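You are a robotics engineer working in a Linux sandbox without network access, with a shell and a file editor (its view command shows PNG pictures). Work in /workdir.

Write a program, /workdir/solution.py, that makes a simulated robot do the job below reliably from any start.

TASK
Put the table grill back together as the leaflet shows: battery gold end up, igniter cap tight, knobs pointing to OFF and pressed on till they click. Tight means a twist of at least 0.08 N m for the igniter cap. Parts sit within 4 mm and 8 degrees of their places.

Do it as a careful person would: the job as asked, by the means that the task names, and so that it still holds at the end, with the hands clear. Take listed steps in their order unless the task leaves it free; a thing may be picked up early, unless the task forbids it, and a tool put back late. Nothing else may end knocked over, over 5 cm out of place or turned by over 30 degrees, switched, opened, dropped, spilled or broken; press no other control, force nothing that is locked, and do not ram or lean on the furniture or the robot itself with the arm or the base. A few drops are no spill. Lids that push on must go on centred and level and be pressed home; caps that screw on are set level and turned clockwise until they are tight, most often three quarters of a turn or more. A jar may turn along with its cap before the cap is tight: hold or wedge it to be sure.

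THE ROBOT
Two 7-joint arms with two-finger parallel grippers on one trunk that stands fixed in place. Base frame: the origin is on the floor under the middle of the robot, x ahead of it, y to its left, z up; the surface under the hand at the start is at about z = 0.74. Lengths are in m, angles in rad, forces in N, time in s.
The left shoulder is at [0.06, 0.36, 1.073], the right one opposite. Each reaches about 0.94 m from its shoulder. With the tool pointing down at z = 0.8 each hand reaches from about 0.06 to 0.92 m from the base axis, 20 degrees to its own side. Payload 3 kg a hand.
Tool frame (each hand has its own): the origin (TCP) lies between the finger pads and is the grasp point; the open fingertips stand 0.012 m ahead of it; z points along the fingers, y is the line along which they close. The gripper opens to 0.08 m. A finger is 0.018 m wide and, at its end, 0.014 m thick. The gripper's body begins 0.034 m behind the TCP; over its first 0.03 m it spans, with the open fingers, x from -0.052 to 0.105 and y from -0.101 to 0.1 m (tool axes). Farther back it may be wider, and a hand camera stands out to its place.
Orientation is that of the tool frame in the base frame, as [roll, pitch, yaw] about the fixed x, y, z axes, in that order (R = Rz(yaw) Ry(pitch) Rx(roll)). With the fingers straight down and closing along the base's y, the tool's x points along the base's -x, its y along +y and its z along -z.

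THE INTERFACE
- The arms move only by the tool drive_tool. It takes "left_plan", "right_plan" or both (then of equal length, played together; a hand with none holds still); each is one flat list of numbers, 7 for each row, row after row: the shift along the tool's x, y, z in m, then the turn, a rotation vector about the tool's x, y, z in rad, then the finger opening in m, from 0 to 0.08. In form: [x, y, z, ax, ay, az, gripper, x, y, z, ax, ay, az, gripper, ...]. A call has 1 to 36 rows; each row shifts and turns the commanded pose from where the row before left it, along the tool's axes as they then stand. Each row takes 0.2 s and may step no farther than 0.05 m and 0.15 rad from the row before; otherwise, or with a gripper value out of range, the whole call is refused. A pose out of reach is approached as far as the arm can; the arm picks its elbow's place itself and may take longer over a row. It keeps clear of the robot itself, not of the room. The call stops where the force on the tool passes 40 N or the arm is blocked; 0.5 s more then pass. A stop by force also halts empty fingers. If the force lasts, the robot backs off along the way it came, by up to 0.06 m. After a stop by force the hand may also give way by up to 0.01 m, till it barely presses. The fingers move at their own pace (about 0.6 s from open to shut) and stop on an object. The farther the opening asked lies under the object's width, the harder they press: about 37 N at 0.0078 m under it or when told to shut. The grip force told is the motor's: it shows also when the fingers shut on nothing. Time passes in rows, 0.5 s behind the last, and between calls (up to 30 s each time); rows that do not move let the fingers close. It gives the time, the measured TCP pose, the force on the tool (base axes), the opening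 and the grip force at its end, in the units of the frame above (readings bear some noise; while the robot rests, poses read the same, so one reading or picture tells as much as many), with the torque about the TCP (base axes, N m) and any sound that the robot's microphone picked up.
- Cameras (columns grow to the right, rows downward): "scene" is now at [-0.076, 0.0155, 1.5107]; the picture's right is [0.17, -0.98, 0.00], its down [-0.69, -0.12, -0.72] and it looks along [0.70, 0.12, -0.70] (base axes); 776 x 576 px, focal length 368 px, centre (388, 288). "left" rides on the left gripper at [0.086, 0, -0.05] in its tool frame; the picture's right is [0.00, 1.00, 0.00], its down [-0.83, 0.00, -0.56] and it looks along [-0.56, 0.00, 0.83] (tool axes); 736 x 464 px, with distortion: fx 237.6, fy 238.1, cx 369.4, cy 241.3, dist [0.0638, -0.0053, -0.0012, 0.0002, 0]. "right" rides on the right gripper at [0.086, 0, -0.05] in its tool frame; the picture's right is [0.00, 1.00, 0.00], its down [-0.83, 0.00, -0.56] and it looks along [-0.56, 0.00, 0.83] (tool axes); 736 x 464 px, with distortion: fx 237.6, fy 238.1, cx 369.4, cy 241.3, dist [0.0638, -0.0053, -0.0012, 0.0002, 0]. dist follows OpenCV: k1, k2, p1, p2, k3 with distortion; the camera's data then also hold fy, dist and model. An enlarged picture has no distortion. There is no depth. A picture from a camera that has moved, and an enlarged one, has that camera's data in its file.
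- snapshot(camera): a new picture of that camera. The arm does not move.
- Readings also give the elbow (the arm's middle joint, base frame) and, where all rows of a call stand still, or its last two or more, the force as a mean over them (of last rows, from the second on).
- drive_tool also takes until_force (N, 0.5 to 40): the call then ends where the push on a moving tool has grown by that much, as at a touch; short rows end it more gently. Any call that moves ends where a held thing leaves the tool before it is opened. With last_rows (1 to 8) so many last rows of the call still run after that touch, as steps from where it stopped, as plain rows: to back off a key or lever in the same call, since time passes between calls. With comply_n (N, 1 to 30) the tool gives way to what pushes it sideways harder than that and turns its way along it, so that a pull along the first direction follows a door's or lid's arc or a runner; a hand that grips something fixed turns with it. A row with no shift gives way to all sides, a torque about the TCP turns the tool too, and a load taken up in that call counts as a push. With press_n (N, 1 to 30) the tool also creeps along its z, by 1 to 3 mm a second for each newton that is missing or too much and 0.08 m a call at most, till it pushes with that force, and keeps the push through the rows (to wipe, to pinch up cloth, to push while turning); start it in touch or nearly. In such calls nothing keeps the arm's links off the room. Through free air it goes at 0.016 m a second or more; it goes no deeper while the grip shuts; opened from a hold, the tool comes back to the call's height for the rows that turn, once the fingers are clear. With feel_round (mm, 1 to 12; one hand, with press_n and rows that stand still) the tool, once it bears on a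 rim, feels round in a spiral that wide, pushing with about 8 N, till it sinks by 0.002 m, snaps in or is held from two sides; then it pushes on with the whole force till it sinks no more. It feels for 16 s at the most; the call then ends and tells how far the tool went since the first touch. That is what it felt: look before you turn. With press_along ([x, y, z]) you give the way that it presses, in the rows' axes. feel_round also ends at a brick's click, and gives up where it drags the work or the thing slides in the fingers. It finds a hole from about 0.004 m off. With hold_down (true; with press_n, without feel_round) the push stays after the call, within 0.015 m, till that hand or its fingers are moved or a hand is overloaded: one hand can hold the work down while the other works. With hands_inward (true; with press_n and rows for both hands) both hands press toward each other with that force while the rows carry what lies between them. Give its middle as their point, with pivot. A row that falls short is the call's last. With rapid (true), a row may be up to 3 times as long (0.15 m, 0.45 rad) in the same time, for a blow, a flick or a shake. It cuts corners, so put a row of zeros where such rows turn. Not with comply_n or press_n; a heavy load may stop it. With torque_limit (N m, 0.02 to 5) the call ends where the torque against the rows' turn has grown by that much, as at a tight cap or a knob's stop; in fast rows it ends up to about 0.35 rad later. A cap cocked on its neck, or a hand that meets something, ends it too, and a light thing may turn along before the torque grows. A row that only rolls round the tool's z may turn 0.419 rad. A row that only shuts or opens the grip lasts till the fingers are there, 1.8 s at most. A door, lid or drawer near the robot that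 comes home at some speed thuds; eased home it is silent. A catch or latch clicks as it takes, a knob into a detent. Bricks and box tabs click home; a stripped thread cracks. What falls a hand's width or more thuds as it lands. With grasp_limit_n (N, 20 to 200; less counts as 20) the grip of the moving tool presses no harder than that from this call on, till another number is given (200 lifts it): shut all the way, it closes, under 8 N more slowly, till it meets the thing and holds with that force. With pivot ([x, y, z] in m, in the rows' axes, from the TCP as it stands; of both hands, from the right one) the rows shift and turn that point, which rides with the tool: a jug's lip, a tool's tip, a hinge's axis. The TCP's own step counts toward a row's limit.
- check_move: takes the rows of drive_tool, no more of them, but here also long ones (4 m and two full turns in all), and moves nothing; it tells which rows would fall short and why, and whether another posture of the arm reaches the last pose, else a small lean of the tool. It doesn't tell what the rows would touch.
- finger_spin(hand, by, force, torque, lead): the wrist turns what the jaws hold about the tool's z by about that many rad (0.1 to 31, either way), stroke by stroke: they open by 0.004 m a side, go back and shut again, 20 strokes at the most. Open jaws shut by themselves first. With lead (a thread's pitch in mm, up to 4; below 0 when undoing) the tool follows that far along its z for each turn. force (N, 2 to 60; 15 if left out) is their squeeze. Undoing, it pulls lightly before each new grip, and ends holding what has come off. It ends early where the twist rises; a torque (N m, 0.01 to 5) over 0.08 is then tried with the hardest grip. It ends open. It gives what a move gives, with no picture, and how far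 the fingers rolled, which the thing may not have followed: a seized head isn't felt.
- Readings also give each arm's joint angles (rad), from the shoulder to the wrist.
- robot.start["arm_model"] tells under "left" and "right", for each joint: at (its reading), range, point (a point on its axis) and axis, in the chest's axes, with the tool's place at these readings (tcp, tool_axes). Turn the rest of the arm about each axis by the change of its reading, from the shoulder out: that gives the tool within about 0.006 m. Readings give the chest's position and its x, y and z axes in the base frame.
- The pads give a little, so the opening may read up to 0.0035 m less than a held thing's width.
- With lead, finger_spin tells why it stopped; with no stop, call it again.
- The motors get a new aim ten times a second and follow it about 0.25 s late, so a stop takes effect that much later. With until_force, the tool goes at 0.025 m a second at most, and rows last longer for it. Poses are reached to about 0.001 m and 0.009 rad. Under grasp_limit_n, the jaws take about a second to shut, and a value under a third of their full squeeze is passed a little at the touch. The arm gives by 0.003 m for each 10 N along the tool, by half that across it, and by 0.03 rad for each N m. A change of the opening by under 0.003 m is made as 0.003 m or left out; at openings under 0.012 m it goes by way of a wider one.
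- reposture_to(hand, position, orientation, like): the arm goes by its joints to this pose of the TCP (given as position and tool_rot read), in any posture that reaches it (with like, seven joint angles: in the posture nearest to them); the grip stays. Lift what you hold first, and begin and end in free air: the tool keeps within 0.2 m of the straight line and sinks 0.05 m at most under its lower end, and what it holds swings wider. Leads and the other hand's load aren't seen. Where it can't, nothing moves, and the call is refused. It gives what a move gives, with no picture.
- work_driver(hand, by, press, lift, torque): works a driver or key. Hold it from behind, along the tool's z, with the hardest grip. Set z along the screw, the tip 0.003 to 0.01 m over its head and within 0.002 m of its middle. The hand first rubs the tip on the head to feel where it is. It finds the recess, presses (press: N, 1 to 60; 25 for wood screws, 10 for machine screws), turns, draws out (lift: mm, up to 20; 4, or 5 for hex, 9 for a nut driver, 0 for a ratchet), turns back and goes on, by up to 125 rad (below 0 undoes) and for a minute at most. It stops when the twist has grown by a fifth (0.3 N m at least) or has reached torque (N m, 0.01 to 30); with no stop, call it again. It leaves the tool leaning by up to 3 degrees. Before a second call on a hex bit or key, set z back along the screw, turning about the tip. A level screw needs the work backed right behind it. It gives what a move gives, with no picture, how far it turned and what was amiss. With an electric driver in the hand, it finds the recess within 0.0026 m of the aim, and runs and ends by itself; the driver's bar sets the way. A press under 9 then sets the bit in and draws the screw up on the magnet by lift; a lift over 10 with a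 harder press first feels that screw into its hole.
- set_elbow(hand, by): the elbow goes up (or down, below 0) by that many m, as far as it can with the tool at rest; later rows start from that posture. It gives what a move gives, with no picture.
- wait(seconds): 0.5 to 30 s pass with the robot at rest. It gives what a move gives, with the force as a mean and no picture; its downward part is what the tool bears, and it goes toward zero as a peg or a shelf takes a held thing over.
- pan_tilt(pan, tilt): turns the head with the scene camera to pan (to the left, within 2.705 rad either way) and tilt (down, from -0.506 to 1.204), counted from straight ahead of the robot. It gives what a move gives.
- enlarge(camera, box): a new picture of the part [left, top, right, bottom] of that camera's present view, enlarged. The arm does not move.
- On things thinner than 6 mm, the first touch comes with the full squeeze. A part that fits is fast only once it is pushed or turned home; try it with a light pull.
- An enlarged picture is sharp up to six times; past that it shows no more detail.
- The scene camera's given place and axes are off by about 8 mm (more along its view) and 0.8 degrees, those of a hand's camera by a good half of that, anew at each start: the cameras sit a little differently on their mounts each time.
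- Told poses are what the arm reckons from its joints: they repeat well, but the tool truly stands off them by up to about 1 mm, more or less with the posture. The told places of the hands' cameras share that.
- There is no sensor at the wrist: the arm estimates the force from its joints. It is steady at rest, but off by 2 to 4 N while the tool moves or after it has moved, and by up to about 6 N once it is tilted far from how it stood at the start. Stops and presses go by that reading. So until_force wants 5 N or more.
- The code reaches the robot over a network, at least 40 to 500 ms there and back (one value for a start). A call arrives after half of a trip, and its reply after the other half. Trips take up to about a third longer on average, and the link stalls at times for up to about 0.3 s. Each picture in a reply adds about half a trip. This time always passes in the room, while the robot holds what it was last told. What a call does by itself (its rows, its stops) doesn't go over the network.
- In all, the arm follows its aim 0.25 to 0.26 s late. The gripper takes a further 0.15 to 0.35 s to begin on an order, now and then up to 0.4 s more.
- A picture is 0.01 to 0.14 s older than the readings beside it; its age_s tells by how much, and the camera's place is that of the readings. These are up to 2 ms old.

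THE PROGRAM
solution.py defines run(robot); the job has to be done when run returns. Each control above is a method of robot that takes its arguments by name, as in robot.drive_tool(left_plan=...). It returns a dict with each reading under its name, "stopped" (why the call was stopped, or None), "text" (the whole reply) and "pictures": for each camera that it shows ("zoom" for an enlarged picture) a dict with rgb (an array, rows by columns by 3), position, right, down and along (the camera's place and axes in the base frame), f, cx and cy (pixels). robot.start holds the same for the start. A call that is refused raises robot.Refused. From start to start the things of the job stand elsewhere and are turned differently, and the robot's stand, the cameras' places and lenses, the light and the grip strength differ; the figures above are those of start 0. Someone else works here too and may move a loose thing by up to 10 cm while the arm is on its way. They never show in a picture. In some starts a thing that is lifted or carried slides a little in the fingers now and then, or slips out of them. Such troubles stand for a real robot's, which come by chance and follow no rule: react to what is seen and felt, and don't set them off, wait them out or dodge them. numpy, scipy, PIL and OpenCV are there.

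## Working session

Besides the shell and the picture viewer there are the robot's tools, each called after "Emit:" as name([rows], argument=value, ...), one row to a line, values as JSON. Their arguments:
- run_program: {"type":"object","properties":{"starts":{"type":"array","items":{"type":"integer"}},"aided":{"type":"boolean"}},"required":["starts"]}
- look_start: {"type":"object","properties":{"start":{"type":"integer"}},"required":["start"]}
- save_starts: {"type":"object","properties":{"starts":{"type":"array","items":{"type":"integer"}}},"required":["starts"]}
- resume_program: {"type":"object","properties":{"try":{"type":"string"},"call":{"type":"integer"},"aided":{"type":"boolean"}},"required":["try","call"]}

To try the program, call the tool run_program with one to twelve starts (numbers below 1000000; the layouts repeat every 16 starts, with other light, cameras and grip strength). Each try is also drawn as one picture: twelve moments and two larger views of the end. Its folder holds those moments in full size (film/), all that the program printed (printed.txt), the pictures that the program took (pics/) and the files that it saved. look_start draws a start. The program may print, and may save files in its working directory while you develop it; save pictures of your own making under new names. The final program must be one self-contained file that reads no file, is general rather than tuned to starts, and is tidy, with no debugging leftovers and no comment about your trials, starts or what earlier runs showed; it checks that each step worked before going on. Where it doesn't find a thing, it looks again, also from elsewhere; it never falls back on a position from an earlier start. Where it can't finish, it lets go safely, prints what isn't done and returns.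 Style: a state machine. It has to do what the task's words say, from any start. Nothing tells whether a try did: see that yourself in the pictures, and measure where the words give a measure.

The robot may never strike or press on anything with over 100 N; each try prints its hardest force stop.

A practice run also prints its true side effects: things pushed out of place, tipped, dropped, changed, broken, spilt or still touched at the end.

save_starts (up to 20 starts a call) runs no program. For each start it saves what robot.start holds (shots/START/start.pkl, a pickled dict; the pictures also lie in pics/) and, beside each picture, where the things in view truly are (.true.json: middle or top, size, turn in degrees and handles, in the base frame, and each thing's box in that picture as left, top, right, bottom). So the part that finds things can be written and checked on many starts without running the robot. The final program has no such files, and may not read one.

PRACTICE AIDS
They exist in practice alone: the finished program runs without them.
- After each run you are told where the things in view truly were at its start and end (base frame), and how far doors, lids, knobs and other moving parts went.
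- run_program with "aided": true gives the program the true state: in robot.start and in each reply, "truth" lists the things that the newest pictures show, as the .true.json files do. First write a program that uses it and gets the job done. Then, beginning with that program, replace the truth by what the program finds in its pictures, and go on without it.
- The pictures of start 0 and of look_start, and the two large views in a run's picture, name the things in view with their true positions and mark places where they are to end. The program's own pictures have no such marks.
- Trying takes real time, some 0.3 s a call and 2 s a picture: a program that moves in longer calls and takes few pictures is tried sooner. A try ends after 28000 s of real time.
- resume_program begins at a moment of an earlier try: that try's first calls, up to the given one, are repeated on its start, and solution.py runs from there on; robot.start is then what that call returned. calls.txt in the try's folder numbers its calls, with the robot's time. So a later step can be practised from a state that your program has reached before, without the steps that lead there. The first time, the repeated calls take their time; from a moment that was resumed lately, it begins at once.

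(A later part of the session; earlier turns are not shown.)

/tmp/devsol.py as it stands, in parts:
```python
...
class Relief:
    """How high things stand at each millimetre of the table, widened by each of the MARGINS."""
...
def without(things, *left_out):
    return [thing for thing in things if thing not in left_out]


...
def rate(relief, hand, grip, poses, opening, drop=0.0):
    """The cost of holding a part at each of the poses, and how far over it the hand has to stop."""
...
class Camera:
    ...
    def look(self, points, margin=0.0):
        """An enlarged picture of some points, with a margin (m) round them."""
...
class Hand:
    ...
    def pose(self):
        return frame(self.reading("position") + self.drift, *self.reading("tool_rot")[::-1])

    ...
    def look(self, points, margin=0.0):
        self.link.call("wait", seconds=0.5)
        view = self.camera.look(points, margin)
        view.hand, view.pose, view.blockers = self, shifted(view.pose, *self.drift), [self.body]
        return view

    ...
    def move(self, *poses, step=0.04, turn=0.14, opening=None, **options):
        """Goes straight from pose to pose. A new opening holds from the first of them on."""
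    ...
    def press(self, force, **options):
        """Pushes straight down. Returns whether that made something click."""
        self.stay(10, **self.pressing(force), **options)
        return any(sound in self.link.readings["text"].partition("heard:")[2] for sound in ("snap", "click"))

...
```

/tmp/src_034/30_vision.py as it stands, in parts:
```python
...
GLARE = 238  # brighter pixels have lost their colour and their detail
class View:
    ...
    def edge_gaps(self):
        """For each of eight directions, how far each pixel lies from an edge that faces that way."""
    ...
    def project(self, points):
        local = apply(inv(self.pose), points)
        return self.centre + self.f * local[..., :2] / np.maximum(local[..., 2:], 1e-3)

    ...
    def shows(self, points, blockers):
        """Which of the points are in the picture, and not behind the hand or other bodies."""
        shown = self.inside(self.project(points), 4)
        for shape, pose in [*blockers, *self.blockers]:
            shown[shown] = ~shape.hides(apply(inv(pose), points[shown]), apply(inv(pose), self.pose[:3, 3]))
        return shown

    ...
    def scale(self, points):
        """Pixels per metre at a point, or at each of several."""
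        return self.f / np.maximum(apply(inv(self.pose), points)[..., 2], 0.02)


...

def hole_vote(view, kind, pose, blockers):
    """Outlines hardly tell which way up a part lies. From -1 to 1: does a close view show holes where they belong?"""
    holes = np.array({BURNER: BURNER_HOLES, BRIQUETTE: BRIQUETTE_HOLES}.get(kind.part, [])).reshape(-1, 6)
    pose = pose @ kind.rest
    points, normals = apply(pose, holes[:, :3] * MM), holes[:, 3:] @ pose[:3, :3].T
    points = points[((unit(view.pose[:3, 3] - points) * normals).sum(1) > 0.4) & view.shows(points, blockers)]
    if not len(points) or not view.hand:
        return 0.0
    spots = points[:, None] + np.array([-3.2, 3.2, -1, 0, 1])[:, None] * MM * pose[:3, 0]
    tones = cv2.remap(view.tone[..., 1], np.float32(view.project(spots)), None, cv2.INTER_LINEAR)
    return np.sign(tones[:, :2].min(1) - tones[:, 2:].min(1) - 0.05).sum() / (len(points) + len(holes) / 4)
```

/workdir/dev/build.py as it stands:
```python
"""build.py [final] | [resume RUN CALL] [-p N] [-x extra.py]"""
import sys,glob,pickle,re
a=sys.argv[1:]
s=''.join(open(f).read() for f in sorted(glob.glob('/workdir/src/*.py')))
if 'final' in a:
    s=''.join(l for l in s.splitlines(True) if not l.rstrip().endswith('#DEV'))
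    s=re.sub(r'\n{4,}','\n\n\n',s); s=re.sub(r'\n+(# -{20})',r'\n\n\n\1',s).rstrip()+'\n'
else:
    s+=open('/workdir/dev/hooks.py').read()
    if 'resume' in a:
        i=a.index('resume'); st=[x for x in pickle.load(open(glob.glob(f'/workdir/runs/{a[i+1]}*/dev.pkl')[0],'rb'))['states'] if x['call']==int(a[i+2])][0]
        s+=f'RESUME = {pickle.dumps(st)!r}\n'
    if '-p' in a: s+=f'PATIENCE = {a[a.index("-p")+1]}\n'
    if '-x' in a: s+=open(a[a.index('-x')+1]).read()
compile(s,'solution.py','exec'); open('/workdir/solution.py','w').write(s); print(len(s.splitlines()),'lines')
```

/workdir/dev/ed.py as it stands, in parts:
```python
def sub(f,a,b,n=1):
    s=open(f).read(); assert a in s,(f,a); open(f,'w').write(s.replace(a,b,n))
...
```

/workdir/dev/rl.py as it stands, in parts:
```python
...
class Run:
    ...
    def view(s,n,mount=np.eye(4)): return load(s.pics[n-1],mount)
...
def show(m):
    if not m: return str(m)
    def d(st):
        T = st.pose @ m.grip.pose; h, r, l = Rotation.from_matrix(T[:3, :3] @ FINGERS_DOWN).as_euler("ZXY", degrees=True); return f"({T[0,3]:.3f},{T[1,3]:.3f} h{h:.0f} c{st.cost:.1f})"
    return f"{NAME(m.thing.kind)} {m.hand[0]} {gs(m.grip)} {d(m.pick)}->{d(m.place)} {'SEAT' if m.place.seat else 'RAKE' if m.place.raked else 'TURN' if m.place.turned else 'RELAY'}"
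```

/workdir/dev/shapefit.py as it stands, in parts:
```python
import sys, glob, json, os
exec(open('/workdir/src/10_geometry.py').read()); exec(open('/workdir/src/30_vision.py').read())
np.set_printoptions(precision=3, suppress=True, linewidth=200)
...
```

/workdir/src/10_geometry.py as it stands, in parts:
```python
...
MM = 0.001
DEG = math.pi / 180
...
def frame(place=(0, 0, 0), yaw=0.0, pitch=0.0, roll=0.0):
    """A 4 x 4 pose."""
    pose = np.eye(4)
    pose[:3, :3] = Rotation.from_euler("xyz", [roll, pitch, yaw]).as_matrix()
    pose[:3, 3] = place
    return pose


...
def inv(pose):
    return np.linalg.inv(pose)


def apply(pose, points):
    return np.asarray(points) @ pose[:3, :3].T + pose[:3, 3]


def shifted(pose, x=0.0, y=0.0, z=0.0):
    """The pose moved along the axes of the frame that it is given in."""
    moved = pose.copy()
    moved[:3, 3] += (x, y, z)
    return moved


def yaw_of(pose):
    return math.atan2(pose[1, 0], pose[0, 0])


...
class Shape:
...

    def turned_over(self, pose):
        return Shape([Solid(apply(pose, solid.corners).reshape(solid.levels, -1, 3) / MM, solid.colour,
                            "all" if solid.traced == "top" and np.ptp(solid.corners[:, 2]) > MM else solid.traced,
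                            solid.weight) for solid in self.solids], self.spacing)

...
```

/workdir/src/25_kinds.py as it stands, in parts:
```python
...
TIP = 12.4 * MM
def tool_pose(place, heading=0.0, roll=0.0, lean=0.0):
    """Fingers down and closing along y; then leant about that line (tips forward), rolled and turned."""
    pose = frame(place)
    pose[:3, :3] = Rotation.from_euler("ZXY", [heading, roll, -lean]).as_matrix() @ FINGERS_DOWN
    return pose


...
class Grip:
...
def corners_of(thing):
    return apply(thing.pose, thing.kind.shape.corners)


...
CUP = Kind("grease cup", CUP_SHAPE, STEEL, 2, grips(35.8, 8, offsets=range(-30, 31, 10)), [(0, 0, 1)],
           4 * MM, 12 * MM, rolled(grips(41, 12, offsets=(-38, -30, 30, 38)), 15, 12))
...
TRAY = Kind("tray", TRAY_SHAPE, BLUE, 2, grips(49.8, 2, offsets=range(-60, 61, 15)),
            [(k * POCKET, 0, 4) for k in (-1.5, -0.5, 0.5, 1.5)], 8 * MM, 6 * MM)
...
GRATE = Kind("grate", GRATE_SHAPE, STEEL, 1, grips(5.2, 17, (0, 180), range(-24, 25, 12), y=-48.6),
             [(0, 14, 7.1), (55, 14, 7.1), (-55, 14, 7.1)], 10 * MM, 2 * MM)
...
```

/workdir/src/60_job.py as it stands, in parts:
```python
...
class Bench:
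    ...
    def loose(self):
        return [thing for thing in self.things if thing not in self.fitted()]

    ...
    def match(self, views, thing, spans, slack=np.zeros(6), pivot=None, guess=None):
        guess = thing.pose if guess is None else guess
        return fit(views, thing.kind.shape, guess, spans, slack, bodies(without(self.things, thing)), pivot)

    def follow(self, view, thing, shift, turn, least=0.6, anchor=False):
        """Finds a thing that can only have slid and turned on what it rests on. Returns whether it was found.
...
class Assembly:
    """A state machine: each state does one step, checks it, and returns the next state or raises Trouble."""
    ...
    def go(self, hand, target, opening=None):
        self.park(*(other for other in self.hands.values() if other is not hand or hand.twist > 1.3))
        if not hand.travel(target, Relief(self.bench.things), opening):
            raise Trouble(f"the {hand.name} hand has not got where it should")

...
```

View /workdir/pics/t.png

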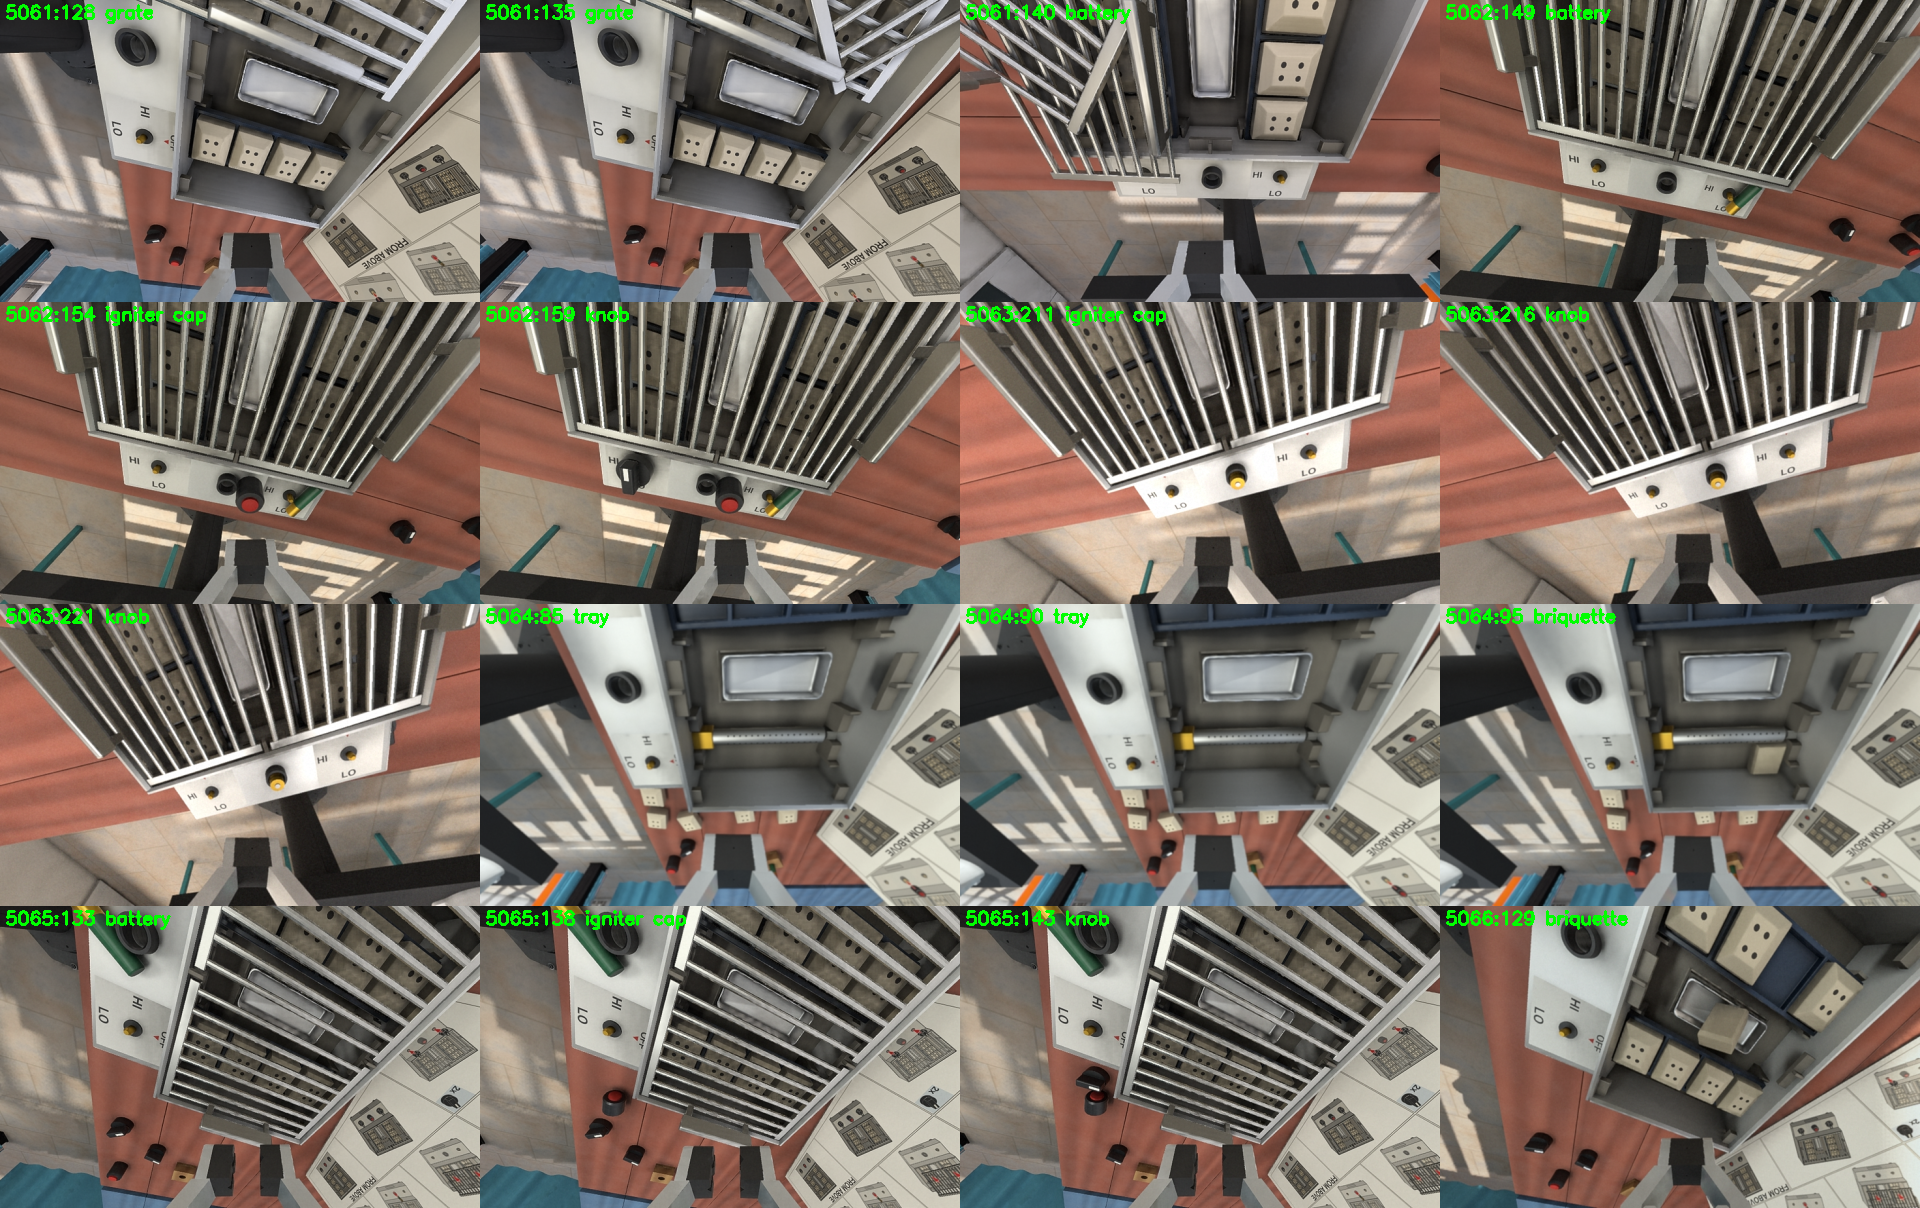

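View /workdir/pics/t2.png

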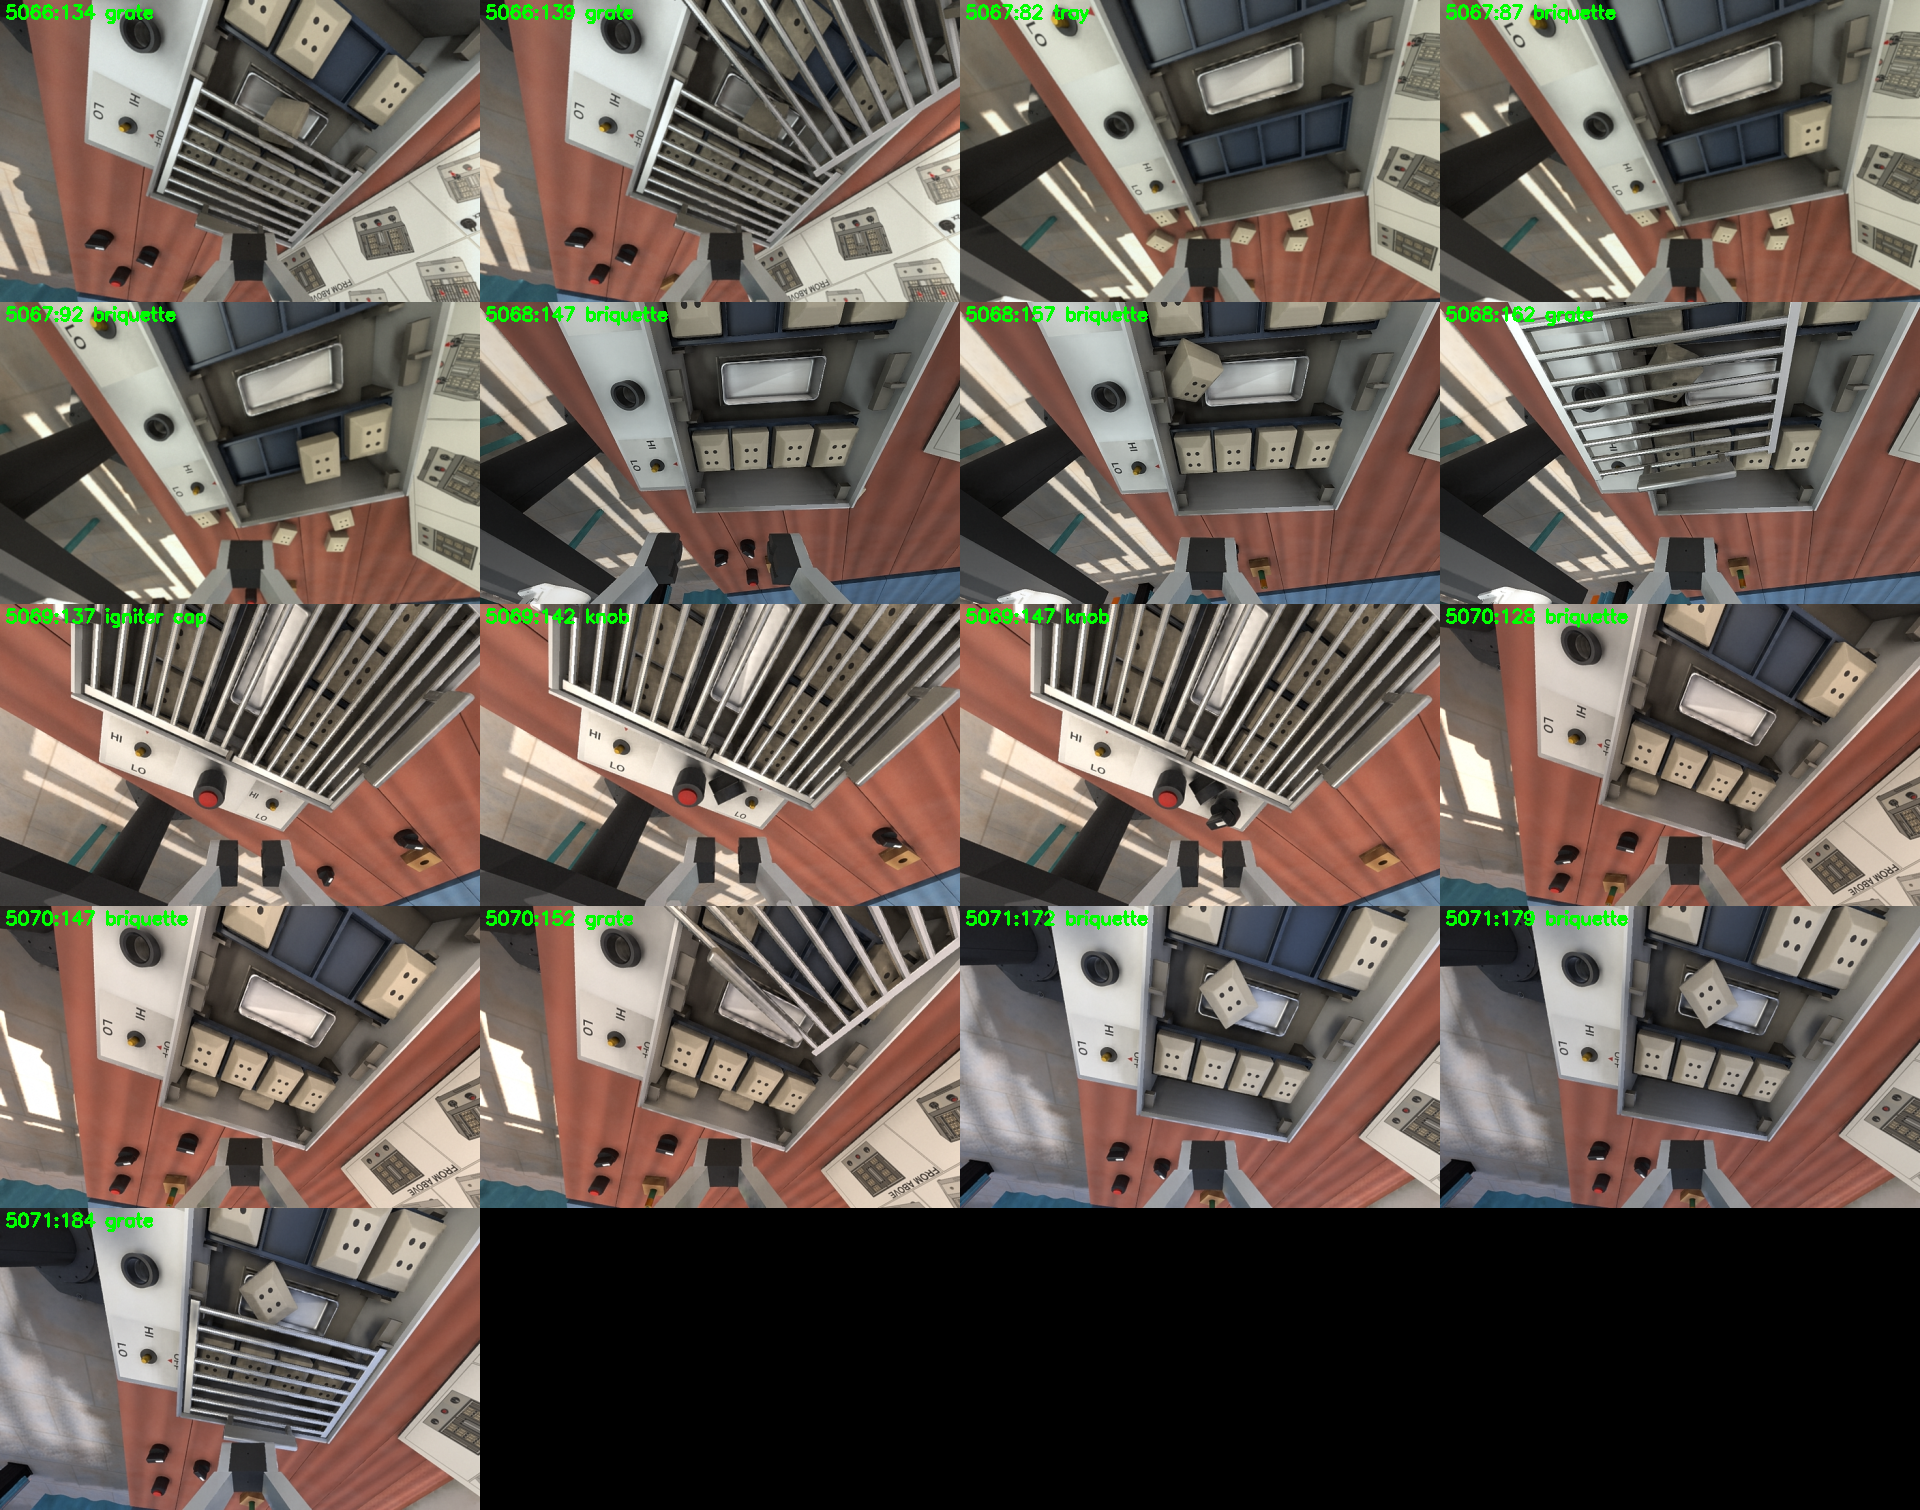

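```bash
cd /workdir; python3 - <<'E'
exec(open('dev/ed.py').read())
sub('src/30_vision.py','''def hole_vote(view, kind, pose, blockers):
    """Outlines hardly tell which way up a part lies. From -1 to 1: does a close view show holes where they belong?"""
''','''def blank_vote(view, shape, pose, blockers):
    """From -1 to 1: is the top of a shape free of edges?"""
    x, y, z = shape.high - [4 * MM, 4 * MM, 0]
    points = apply(pose, np.mgrid[-x:x:MM, -y:y:MM, z:1].reshape(3, -1).T)
    u, v = np.int32(view.project(points[view.shows(points, blockers)])).T
    votes = np.where(view.edge_gaps[:, v, u].min(0) > MM * view.scale(pose[:3, 3]), 1, -8)
    return max(votes[view.rgb[v, u, 1] < GLARE].sum() / len(points) - 0.4, -1)


def hole_vote(view, kind, pose, blockers):
    """Outlines hardly tell which way up a part lies. From -1 to 1: does a close view show holes where they belong?"""
    if kind.part in (CUP, TRAY) and kind.rest[2, 2] < -0.5:
        return blank_vote(view, kind.shape, pose, blockers)
''')
sub('src/10_geometry.py','''    def turned_over(self, pose):
''','''    def turned_over(self, pose):
        """The same thing lying another way up, where more than the tops of its solids may show."""
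''')
E
(python3 dev/t_up.py 0 > /tmp/a0 2>&1 &  python3 dev/t_up.py 1 > /tmp/a1 2>&1; wait); grep -e "-z [ua]" /tmp/a0; sort -k3,3 /tmp/a1 | grep -v ay:0.00 | awk '{print $(NF>6?NF-3:NF-2), $NF}' | tr '\n' '|'; echo
grep -l "40 N" runs/0[2-4]*/log.txt | wc -l; for f in $(grep -l "40 N" runs/0[34]*/log.txt runs/02[5-9]*/log.txt); do echo $f; grep -B5 -A1 "40 N" $f | grep -v fit | cut -c1-260 | head -8; done | tail -70
```

```text
5064:23 grease cup -z up:1.15/0.54 +x:1.22/0.77 +y:1.06/0.61 -z:1.18/0.76
5064:23 grease cup -z up:1.23/0.75 +x:0.55/0.35 +y:1.01/0.56 -z:1.49/0.95
5064:23 grease cup -z up:1.16/0.59 +x:0.91/0.47 +y:1.02/0.60 -z:1.59/0.89
5065:24 grease cup -z up:1.11/0.53 +x:0.95/0.48 +y:0.95/0.50 -z:1.13/0.68
5065:24 grease cup -z up:1.16/0.62 +x:0.58/0.27 +y:0.85/0.52 -z:1.27/0.59
5065:24 grease cup -z up:1.37/0.75 +x:1.14/0.61 +y:1.13/0.69 -z:1.33/0.69
5067:61 tray -z ay:1.06/0.42 +x:1.02/0.69 -z:1.75/0.99
5067:61 tray -z ay:1.06/0.41 +x:1.18/0.60 -z:1.75/0.98
5067:61 tray -z ay:0.90/0.42 +x:0.83/0.42 -z:1.55/0.94
5068:81 tray -z ay:1.07/0.42 +x:1.19/0.82 -z:1.77/1.00
5068:81 tray -z ay:1.06/0.40 +x:1.15/0.66 -z:1.75/0.97
5068:81 tray -z ay:0.85/0.38 +x:0.81/0.48 -z:1.45/0.85
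5069:24 grease cup -z up:1.12/0.51 +x:1.10/0.66 +y:1.00/0.59 -z:1.37/0.73
5069:24 grease cup -z up:1.29/0.65 +x:1.34/0.85 +y:1.13/0.67 -z:1.54/0.86
5069:24 grease cup -z up:1.20/0.55 +x:1.35/0.82 +y:1.02/0.55 -z:1.42/0.65
up:1.41/0.91 -z:1.15/0.89|up:1.41/0.89 -z:1.27/0.96|up:1.50/0.95 -z:1.25/0.92|up:1.58/0.98 -z:1.30/0.95|up:1.53/0.99 -z:1.15/0.86|up:1.50/0.95 -z:1.27/0.93|up:1.17/0.71 -z:1.00/0.76|up:1.60/0.98 -z:1.28/0.87|up:1.45/0.88 -z:1.26/0.89|up:1.46/0.90 -z:1.28/0.92|up:1.43/0.92 -z:1.20/0.90|up:1.46/0.91 -z:1.25/0.91|up:1.32/0.80 -z:1.09/0.78|up:1.61/1.00 -z:1.36/0.96|up:1.51/0.95 -z:1.34/1.00|up:1.48/0.95 -z:1.22/0.90|up:1.17/0.69 -z:1.40/0.88|up:1.46/0.95 -z:1.18/0.88|ay:1.40/0.83 -z:1.10/0.74|ay:1.33/0.79 -z:1.14/0.81|ay:1.49/0.88 -z:1.13/0.73|ay:1.43/0.83 -z:0.99/0.59|ay:1.22/0.74 -z:0.98/0.76|ay:0.85/0.52 -z:0.71/0.58|ay:1.49/0.85 -z:1.39/0.97|ay:1.46/0.88 -z:1.02/0.65|ay:1.42/0.85 -z:1.36/1.00|ay:1.54/0.92 -z:1.25/0.84|ay:1.64/0.99 -z:1.43/1.00|ay:1.64/1.00 -z:1.43/1.00|ay:1.40/0.82 -z:1.10/0.73|ay:1.57/0.94 -z:1.30/0.88|ay:1.48/0.87 -z:1.10/0.70|ay:1.61/0.95 -z:1.32/0.91|ay:1.40/0.81 -z:1.27/0.90|ay:1.56/0.93 -z:1.33/0.91|
5
runs/031_start78/log.txt
SLIDE after call 382
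  c383 t778 l 14 {'until_force': 8} z=21.3 w=0.0 F [ 1.2  1.3 -0.1] e1.28 j3=0.3  left joints allow a turn about the tool's z of: [3.316, -3.84]
     err [ 0.6  0.4 -0.4] [ 5. -4. -4.]
  c384 t780 l 5 {'until_force': 8} z=18.8 w=0.0 F [-0.3  0.5 -0.7] e1.28 j3=0.3 stopped in row 5 (left hand): the force on the tool changed by as much as was asked; the commanded pose now lies on the row's line, as far along as the tool got left joints allow a
     err [0.5 0.1 2.1] [-0.  0.  4.]
  c385 t780 l 10 {'press_n': 8} z=18.8 w=0.0 F [-1.1 -0.3 -0.2] e1.28 j3=0.3 stopped in row 1 (left hand): the force on the tool passed its limit at 40 N (the readings are from after the stop); the commanded pose is now the measured one left joints allow a tur
  c386 t782 l 6 {'press_n': 8} z=18.8 w=0.0 F [ 1.1 -4.8  9.1] e1.28 j3=0.3  left joints allow a turn about the tool's z of: [3.316, -3.84] | stops so far: 1, the hardest at 40 N
     err [ 1.8 -1.5  0. ] [-1. -5. -2.]
runs/032_start110/log.txt
     err [-0.8  0.1  0.9] [-3.  0.  2.]
SLIDE after call 510
  c511 t1109 l 14 {'until_force': 8} z=21.0 w=0.0 F [-0.2  0.5  1. ] e1.29 j3=0.2  left joints allow a turn about the tool's z of: [3.316, -3.84]
     err [ 0.1 -0.5 -0.6] [ 7.  3. -1.]
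  c512 t1111 l 5 {'until_force': 8} z=18.9 w=10.0 F [-1.9  1.5  4.2] e1.29 j3=0.3 stopped in row 5 (left hand): the force on the tool passed its limit at 40 N (the readings are from after the stop); the commanded pose is now the measured one left joints allow 
     err [1.1 0.5 2.3] [-1.  1.  1.]
  c513 t1113 l 10 {'press_n': 8} z=18.9 w=0.0 F [-1.6  1.8  7. ] e1.28 j3=0.2  left joints allow a turn about the tool's z of: [3.316, -3.84] | stops so far: 1, the hardest at 40 N
  c514 t1115 l 6 {'press_n': 8} z=18.9 w=0.1 F [ 1.  -2.2  7.5] e1.29 j3=0.2  left joints allow a turn about the tool's z of: [3.316, -3.84] | stops so far: 1, the hardest at 40 N
runs/032_start88/log.txt
     err [-0.4  0.1  0.6] [-3. -1.  2.]
SLIDE after call 422
  c423 t975 l 14 {'until_force': 8} z=19.5 w=0.0 F [-1.8 -0.7 -3.3] e1.16 j3=-0.3  left joints allow a turn about the tool's z of: [3.142, -3.316]
     err [-0.3 -0.6 -0.2] [-2.  0.  5.]
  c424 t976 l 5 {'until_force': 8} z=19.3 w=0.7 F [-1.2  0.2 -3.4] e1.16 j3=-0.3 stopped in row 3 (left hand): the force on the tool passed its limit at 40 N (the readings are from after the stop); the commanded pose is now the measured one left joints allow a
     err [ 0.  -0.3  4.6] [ 1. -1. -0.]
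  c425 t979 l 10 {'press_n': 8} z=18.9 w=0.3 F [-3.8 -0.1  7.4] e1.16 j3=-0.3  left joints allow a turn about the tool's z of: [3.142, -3.316] | stops so far: 1, the hardest at 40 N
  c426 t981 l 7 {'press_n': 8} z=19.2 w=0.1 F [ 1.5 -3.  11. ] e1.20 j3=-0.3  left joints allow a turn about the tool's z of: [3.142, -3.316] | stops so far: 1, the hardest at 40 N
runs/040_start5069/log.txt
     err [-0.7 -0.2  1.1] [ 5. -5. -1.]
SLIDE after call 527
  c528 t1083 l 14 {'until_force': 8} z=21.4 w=0.0 F [-0.1  0.   0.3] e1.17 j3=0.0  left joints allow a turn about the tool's z of: [3.142, -3.142]
     err [0.1 0.4 0. ] [-1.  1. -0.]
  c529 t1085 l 6 {'until_force': 8} z=18.9 w=10.1 F [ 0.1  0.  -1.3] e1.17 j3=0.0 stopped in row 6 (left hand): the force on the tool passed its limit at 40 N (the readings are from after the stop); the commanded pose is now the measured one left joints allow 
     err [0.2 0.4 2.5] [-0.  0. -0.]
  c530 t1087 l 10 {'press_n': 8} z=19.0 w=0.0 F [-3.5  0.5  7.9] e1.17 j3=0.0  left joints allow a turn about the tool's z of: [3.142, -3.142] | stops so far: 1, the hardest at 40 N
  c531 t1089 l 6 {'press_n': 8} z=18.9 w=0.0 F [ 4.4 -1.4  7.8] e1.20 j3=0.0  left joints allow a turn about the tool's z of: [3.316, -3.316] | stops so far: 1, the hardest at 40 N
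runs/027_start57/log.txt
     err [ 0.8  1.1 -1.1] [4. 3. 4.]
SLIDE after call 475
  c476 t977 l 14 {'until_force': 8} z=20.8 w=0.0 F [1.5 1.4 1.2] e1.27 j3=0.3  left joints allow a turn about the tool's z of: [3.316, -3.665]
     err [ 0.5  0.4 -1. ] [-3. -6. -4.]
  c477 t978 l 3 {'until_force': 8} z=18.9 w=0.0 F [-0.6 -0.3  1.3] e1.27 j3=0.3 stopped in row 3 (left hand): the force on the tool passed its limit at 40 N (the readings are from after the stop); the commanded pose is now the measured one left joints allow a 
     err [-0.7  0.3  2.1] [-3.  2.  4.]
  c478 t981 l 10 {'press_n': 8} z=18.8 w=0.0 F [-3.3 -0.6  7.1] e1.27 j3=0.3  left joints allow a turn about the tool's z of: [3.316, -3.665] | stops so far: 1, the hardest at 40 N
  c479 t983 l 5 {'press_n': 8} z=19.1 w=0.0 F [ 1.2 -1.8  8.9] e1.27 j3=0.3  left joints allow a turn about the tool's z of: [3.142, -3.84] | stops so far: 1, the hardest at 40 N
```

```bash
cd /workdir; python3 - <<'E'
import glob,re,collections
C=collections.defaultdict(lambda:[0,0,[]])
for f in sorted(glob.glob('runs/0*/log.txt')):
    L=open(f).read().split('\n'); mv=None
    for i,l in enumerate(L):
        if l.startswith('  MOVE'): mv=l
        if l.startswith('SLIDE') and mv:
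            j=i+1
            while j<len(L) and L[j].startswith(' '): j+=1
            m=re.match(r'  MOVE (.*) [lr] w0 l(-?\d+) r(-?\d+) x(-?\d+) \(\S+ h(-?\d+)',mv)
            if not m: continue
            t=round((int(m[2])**2+int(m[3])**2)**.5/6)*6; hit=any('passed its limit' in x for x in L[i:j])
            k=(m[1],t); C[k][0]+=1; C[k][1]+=hit
            if hit: C[k][2].append((f.split('/')[1],m[4],m[5],re.findall(r'hardest at (\d+)',' '.join(L[i:j]))[-1:]))
for k in sorted(C): print(k,C[k])
E
grep -ho "hardest at [0-9]* N" runs/*/log.txt | sort | uniq -c; for f in $(grep -l "passed its limit" runs/*/log.txt); do awk -v f=$f '/^[A-Z]/{s=$1} /passed its limit/{print f,s}' $f; done | sort | uniq -c; ls runs/034_start115; grep -n -i "limit at\|stop" runs/034_start115/calls.txt | head
```

```text
('briquette', 0) [4, 0, []]
('briquette', 12) [2, 1, [('013_start6', '-1', '-77', ['40'])]]
('briquette', 18) [5, 1, [('013_start5', '-4', '139', ['40'])]]
('briquette', 24) [9, 0, []]
('briquette', 30) [3, 0, []]
('briquette', 36) [11, 0, []]
('briquette', 42) [1, 0, []]
('briquette', 48) [3, 0, []]
('burner', 0) [1, 0, []]
('burner +y', 0) [1, 0, []]
('grate', 0) [77, 6, [('014_start28', '0', '-44', ['40']), ('027_start57', '0', '-54', ['40']), ('031_start78', '0', '-55', ['40']), ('032_start110', '-0', '-55', ['40']), ('032_start88', '-55', '-46', ['40']), ('040_start5069', '-55', '-44', ['40'])]]
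('grate', 6) [8, 0, []]
('grate', 12) [8, 0, []]
    943 hardest at 40 N
     65 hardest at 48 N
      1 runs/013_start5/log.txt SLIDE
      1 runs/013_start6/log.txt SLIDE
      1 runs/014_start28/log.txt SLIDE
      1 runs/015_start36/log.txt GRASP
      1 runs/017_start32/log.txt GRASP
      1 runs/027_start57/log.txt SLIDE
      1 runs/031_start78/log.txt SLIDE
      1 runs/032_start110/log.txt SLIDE
      1 runs/032_start88/log.txt SLIDE
      1 runs/040_start5069/log.txt SLIDE
calls.txt
film
film.png
pics
printed.txt
solution.py
```

```bash
cd /workdir; python3 dev/build.py final; awk 'length>120' solution.py; cp solution.py /tmp/solution_041.py; rm -rf /tmp/src_041; cp -r src /tmp/src_041
```

```text
2143 lines
```

Emit:
run_program(starts=[120,121,122])

```text
start 120: the program ran to its end; ended at 1232 s after 578 calls; force stops 1, the hardest at 40 N; side effects: none; picture: runs/041_start120/film.png
truly, at the start (base frame, m): table grill middle [0.726, 0.081, 0.788], turned -88.0 degrees; grease cup middle [0.834, -0.205, 0.751], turned -95.0 degrees; burner tube middle [0.638, 0.439, 0.75], turned -92.0 degrees; briquette tray middle [0.855, 0.452, 0.746], turned -97.0 degrees; cooking grate middle [0.636, 0.332, 0.757], turned -89.0 degrees; ceramic briquette middle [0.602, -0.096, 0.752], turned -95.0 degrees; ceramic briquette middle [0.683, -0.085, 0.752], turned -76.0 degrees; ceramic briquette middle [0.768, -0.073, 0.752], turned -93.0 degrees; ceramic briquette middle [0.853, -0.075, 0.752], turned -105.0 degrees; burner tube middle [0.671, 0.511, 0.75], turned -99.0 degrees; briquette tray middle [0.862, 0.568, 0.746], turned -104.0 degrees; cooking grate middle [0.85, 0.331, 0.757], turned -99.0 degrees; ceramic briquette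 middle [0.596, -0.158, 0.752], turned -101.0 degrees; ceramic briquette middle [0.655, -0.165, 0.752], turned -72.0 degrees; ceramic briquette middle [0.758, -0.141, 0.752], turned -78.0 degrees; ceramic briquette middle [0.835, -0.141, 0.752], turned -79.0 degrees
truly, at the end (base frame, m): table grill middle [0.726, 0.081, 0.788], turned -88.0 degrees; grease cup middle [0.763, 0.083, 0.779], turned -88.0 degrees; burner tube middle [0.764, 0.026, 0.781], turned -87.0 degrees; briquette tray middle [0.765, 0.026, 0.801], turned -88.0 degrees; cooking grate middle [0.766, 0.025, 0.845], turned -88.0 degrees; ceramic briquette middle [0.705, 0.138, 0.811], turned 92.0 degrees; ceramic briquette middle [0.745, 0.026, 0.811], turned -88.0 degrees; ceramic briquette middle [0.744, 0.139, 0.811], turned -87.0 degrees; ceramic briquette middle [0.783, 0.142, 0.811], turned 93.0 degrees; burner tube middle [0.76, 0.139, 0.781], turned -88.0 degrees; briquette tray middle [0.762, 0.14, 0.801], turned -88.0 degrees; cooking grate middle [0.76, 0.14, 0.845], turned 92.0 degrees; ceramic briquette middle [0.819, 0.143, 0.811], turned 93.0 degrees; ceramic briquette middle [0.785, 0.027, 0.811], turned 92.0 degrees; ceramic briquette middle [0.707, 0.023, 0.811], turned 92.0 degrees; ceramic briquette middle [0.823, 0.028, 0.811], turned -87.0 degrees
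grasp: the briquette is not between the fingers
The grill is put together.

start 121: the program ran to its end; ended at 1291 s after 557 calls; force stops 0; side effects: none; picture: runs/041_start121/film.png
truly, at the start (base frame, m): table grill middle [0.705, 0.201, 0.788], turned -87.0 degrees; grease cup middle [0.849, -0.147, 0.751], turned -93.0 degrees; burner tube middle [0.612, 0.508, 0.75], turned -79.0 degrees; briquette tray middle [0.794, 0.528, 0.746], turned -84.0 degrees; cooking grate middle [0.636, 0.413, 0.757], turned -83.0 degrees; ceramic briquette middle [0.622, 0.026, 0.752], turned -101.0 degrees; ceramic briquette middle [0.682, 0.011, 0.752], turned -75.0 degrees; ceramic briquette middle [0.763, 0.008, 0.752], turned -107.0 degrees; ceramic briquette middle [0.854, 0.026, 0.752], turned -111.0 degrees; burner tube middle [0.616, 0.559, 0.75], turned -85.0 degrees; briquette tray middle [0.706, 0.65, 0.746], turned -106.0 degrees; cooking grate middle [0.828, 0.42, 0.757], turned -82.0 degrees; ceramic briquette middle [0.621, -0.043, 0.752], turned -93.0 degrees; ceramic briquette middle [0.707, -0.08, 0.752], turned -79.0 degrees; ceramic briquette middle [0.763, -0.056, 0.752], turned -78.0 degrees; ceramic briquette middle [0.862, -0.053, 0.752], turned -94.0 degrees
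truly, at the end (base frame, m): table grill middle [0.705, 0.201, 0.788], turned -87.0 degrees; grease cup middle [0.743, 0.204, 0.779], turned -86.0 degrees; burner tube middle [0.739, 0.26, 0.781], turned -86.0 degrees; briquette tray middle [0.74, 0.26, 0.801], turned 94.0 degrees; cooking grate middle [0.741, 0.26, 0.845], turned 94.0 degrees; ceramic briquette middle [0.72, 0.259, 0.811], turned -86.0 degrees; ceramic briquette middle [0.765, 0.148, 0.811], turned -87.0 degrees; ceramic briquette middle [0.796, 0.263, 0.811], turned -86.0 degrees; ceramic briquette middle [0.758, 0.261, 0.811], turned -87.0 degrees; burner tube middle [0.746, 0.147, 0.781], turned -86.0 degrees; briquette tray middle [0.747, 0.147, 0.801], turned -87.0 degrees; cooking grate middle [0.747, 0.147, 0.845], turned -87.0 degrees; ceramic briquette middle [0.688, 0.145, 0.811], turned 93.0 degrees; ceramic briquette middle [0.804, 0.151, 0.811], turned -86.0 degrees; ceramic briquette middle [0.682, 0.256, 0.811], turned 93.0 degrees; ceramic briquette middle [0.727, 0.146, 0.811], turned -87.0 degrees
grasp: the tray has not come along
The grill is put together.

start 122: the program ran to its end; ended at 1397 s after 634 calls; force stops 0; side effects: none; picture: runs/041_start122/film.png
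truly, at the start (base frame, m): table grill middle [0.74, 0.19, 0.788], turned -89.0 degrees; grease cup middle [0.821, -0.154, 0.751], turned -98.0 degrees; burner tube middle [0.58, 0.506, 0.75], turned -89.0 degrees; briquette tray middle [0.791, 0.554, 0.746], turned -86.0 degrees; cooking grate middle [0.625, 0.388, 0.757], turned -83.0 degrees; ceramic briquette middle [0.587, 0.011, 0.752], turned -107.0 degrees; ceramic briquette middle [0.662, -0.007, 0.752], turned -55.0 degrees; ceramic briquette middle [0.753, 0.01, 0.752], turned -103.0 degrees; ceramic briquette middle [0.866, 0.025, 0.752], turned -77.0 degrees; burner tube middle [0.577, 0.578, 0.75], turned -76.0 degrees; briquette tray middle [0.668, 0.689, 0.746], turned -104.0 degrees; cooking grate middle [0.838, 0.435, 0.757], turned -71.0 degrees; ceramic briquette middle [0.603, -0.073, 0.752], turned -95.0 degrees; ceramic briquette middle [0.66, -0.079, 0.752], turned -90.0 degrees; ceramic briquette middle [0.751, -0.077, 0.752], turned -76.0 degrees; ceramic briquette middle [0.817, -0.066, 0.752], turned -75.0 degrees
truly, at the end (base frame, m): table grill middle [0.74, 0.19, 0.788], turned -89.0 degrees; grease cup middle [0.777, 0.191, 0.779], turned -89.0 degrees; burner tube middle [0.775, 0.248, 0.781], turned -89.0 degrees; briquette tray middle [0.776, 0.247, 0.801], turned 91.0 degrees; cooking grate middle [0.775, 0.248, 0.845], turned 91.0 degrees; ceramic briquette middle [0.717, 0.246, 0.811], turned 91.0 degrees; ceramic briquette middle [0.72, 0.133, 0.811], turned 91.0 degrees; ceramic briquette middle [0.757, 0.247, 0.811], turned 91.0 degrees; ceramic briquette middle [0.794, 0.247, 0.811], turned -89.0 degrees; burner tube middle [0.778, 0.134, 0.781], turned -89.0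 degrees; briquette tray middle [0.778, 0.134, 0.801], turned -89.0 degrees; cooking grate middle [0.779, 0.134, 0.845], turned -89.0 degrees; ceramic briquette middle [0.835, 0.136, 0.811], turned -89.0 degrees; ceramic briquette middle [0.796, 0.135, 0.811], turned -88.0 degrees; ceramic briquette middle [0.833, 0.247, 0.811], turned -89.0 degrees; ceramic briquette middle [0.76, 0.134, 0.811], turned -89.0 degrees
carry: the grate has not arrived
carry: the grate has not arrived
The grill is put together.
```

```bash
cd /workdir; cat > dev/x_touch.py <<'E'

import random, re
def _exp(self):
    b = self.bench; rnd = random.Random(int(self.link.robot.start["pictures"]["scene"]["position"][0] * 1e8)); out = open("touch.txt", "w")
    t = min((t for t in b.loose() if t.kind is GRATE), key=lambda t: t.pose[0, 3]); hand = self.hand = self.hands["left" if t.pose[1, 3] > 0 else "right"]
    p0 = t.pose.copy()
    for block in range(36):
        if time.time() - _T0 > 2400: break
        relief = Relief(without(b.things, t))
        for _ in range(200):
            top = rnd.choice(GRATE.tops); lean = rnd.choice([0, 0, 8, 16]); h = rnd.choice([0, 15, 30, 45, 45, 60, 75, 90]) * rnd.choice([1, -1])
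            tool = tool_pose(apply(t.pose, np.array(top) * MM) + [0, 0, 11 * MM * math.sin(lean * DEG)], yaw_of(t.pose) + h * DEG, 0, lean * DEG) @ frame([0, 0, -TIP])
            g = Grip(inv(t.pose) @ tool, 0, 0, 0)
            if rate(relief, hand.name, g, t.pose[None], 0)[0][0] < 3: break
        self.go(hand, shifted(tool, z=0.065), 0.0)
        b.follow(hand.look(corners_of(t), 0.05), t, 0.016, 0.1, 0.5, anchor=True)
        for k in range(8):
            j = np.array([rnd.gauss(0, 1), rnd.gauss(0, 1)]); tool = shifted(t.pose @ g.pose, *j * MM); step = rnd.choice([0.35, 1]); hit = []
            def chk(): hit.append(int("passed its limit" in (self.link.readings["stopped"] or "")))
            hand.move(shifted(tool, z=3 * MM), step=5 * MM, until_force=8); chk()
            hand.move(shifted(tool, z=-2 * MM), step=step * MM, until_force=8); chk()
            hand.press(8); chk(); z = hand.pose[2, 3] - tool[2, 3]
            print(top[0], lean, h, step, *(t.pose[:2, :2].T @ j).round(1), round(z / MM, 1), *hit, (re.findall(r"hardest at (\d+)", self.link.readings["text"]) or [0])[0], file=out, flush=True)
            hand.move(shifted(tool, z=12 * MM))
    raise SystemExit("done")
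_exp.__name__ = "choose"; Assembly.choose = _exp
E
python3 dev/build.py -x dev/x_touch.py
```

```text
2266 lines
```

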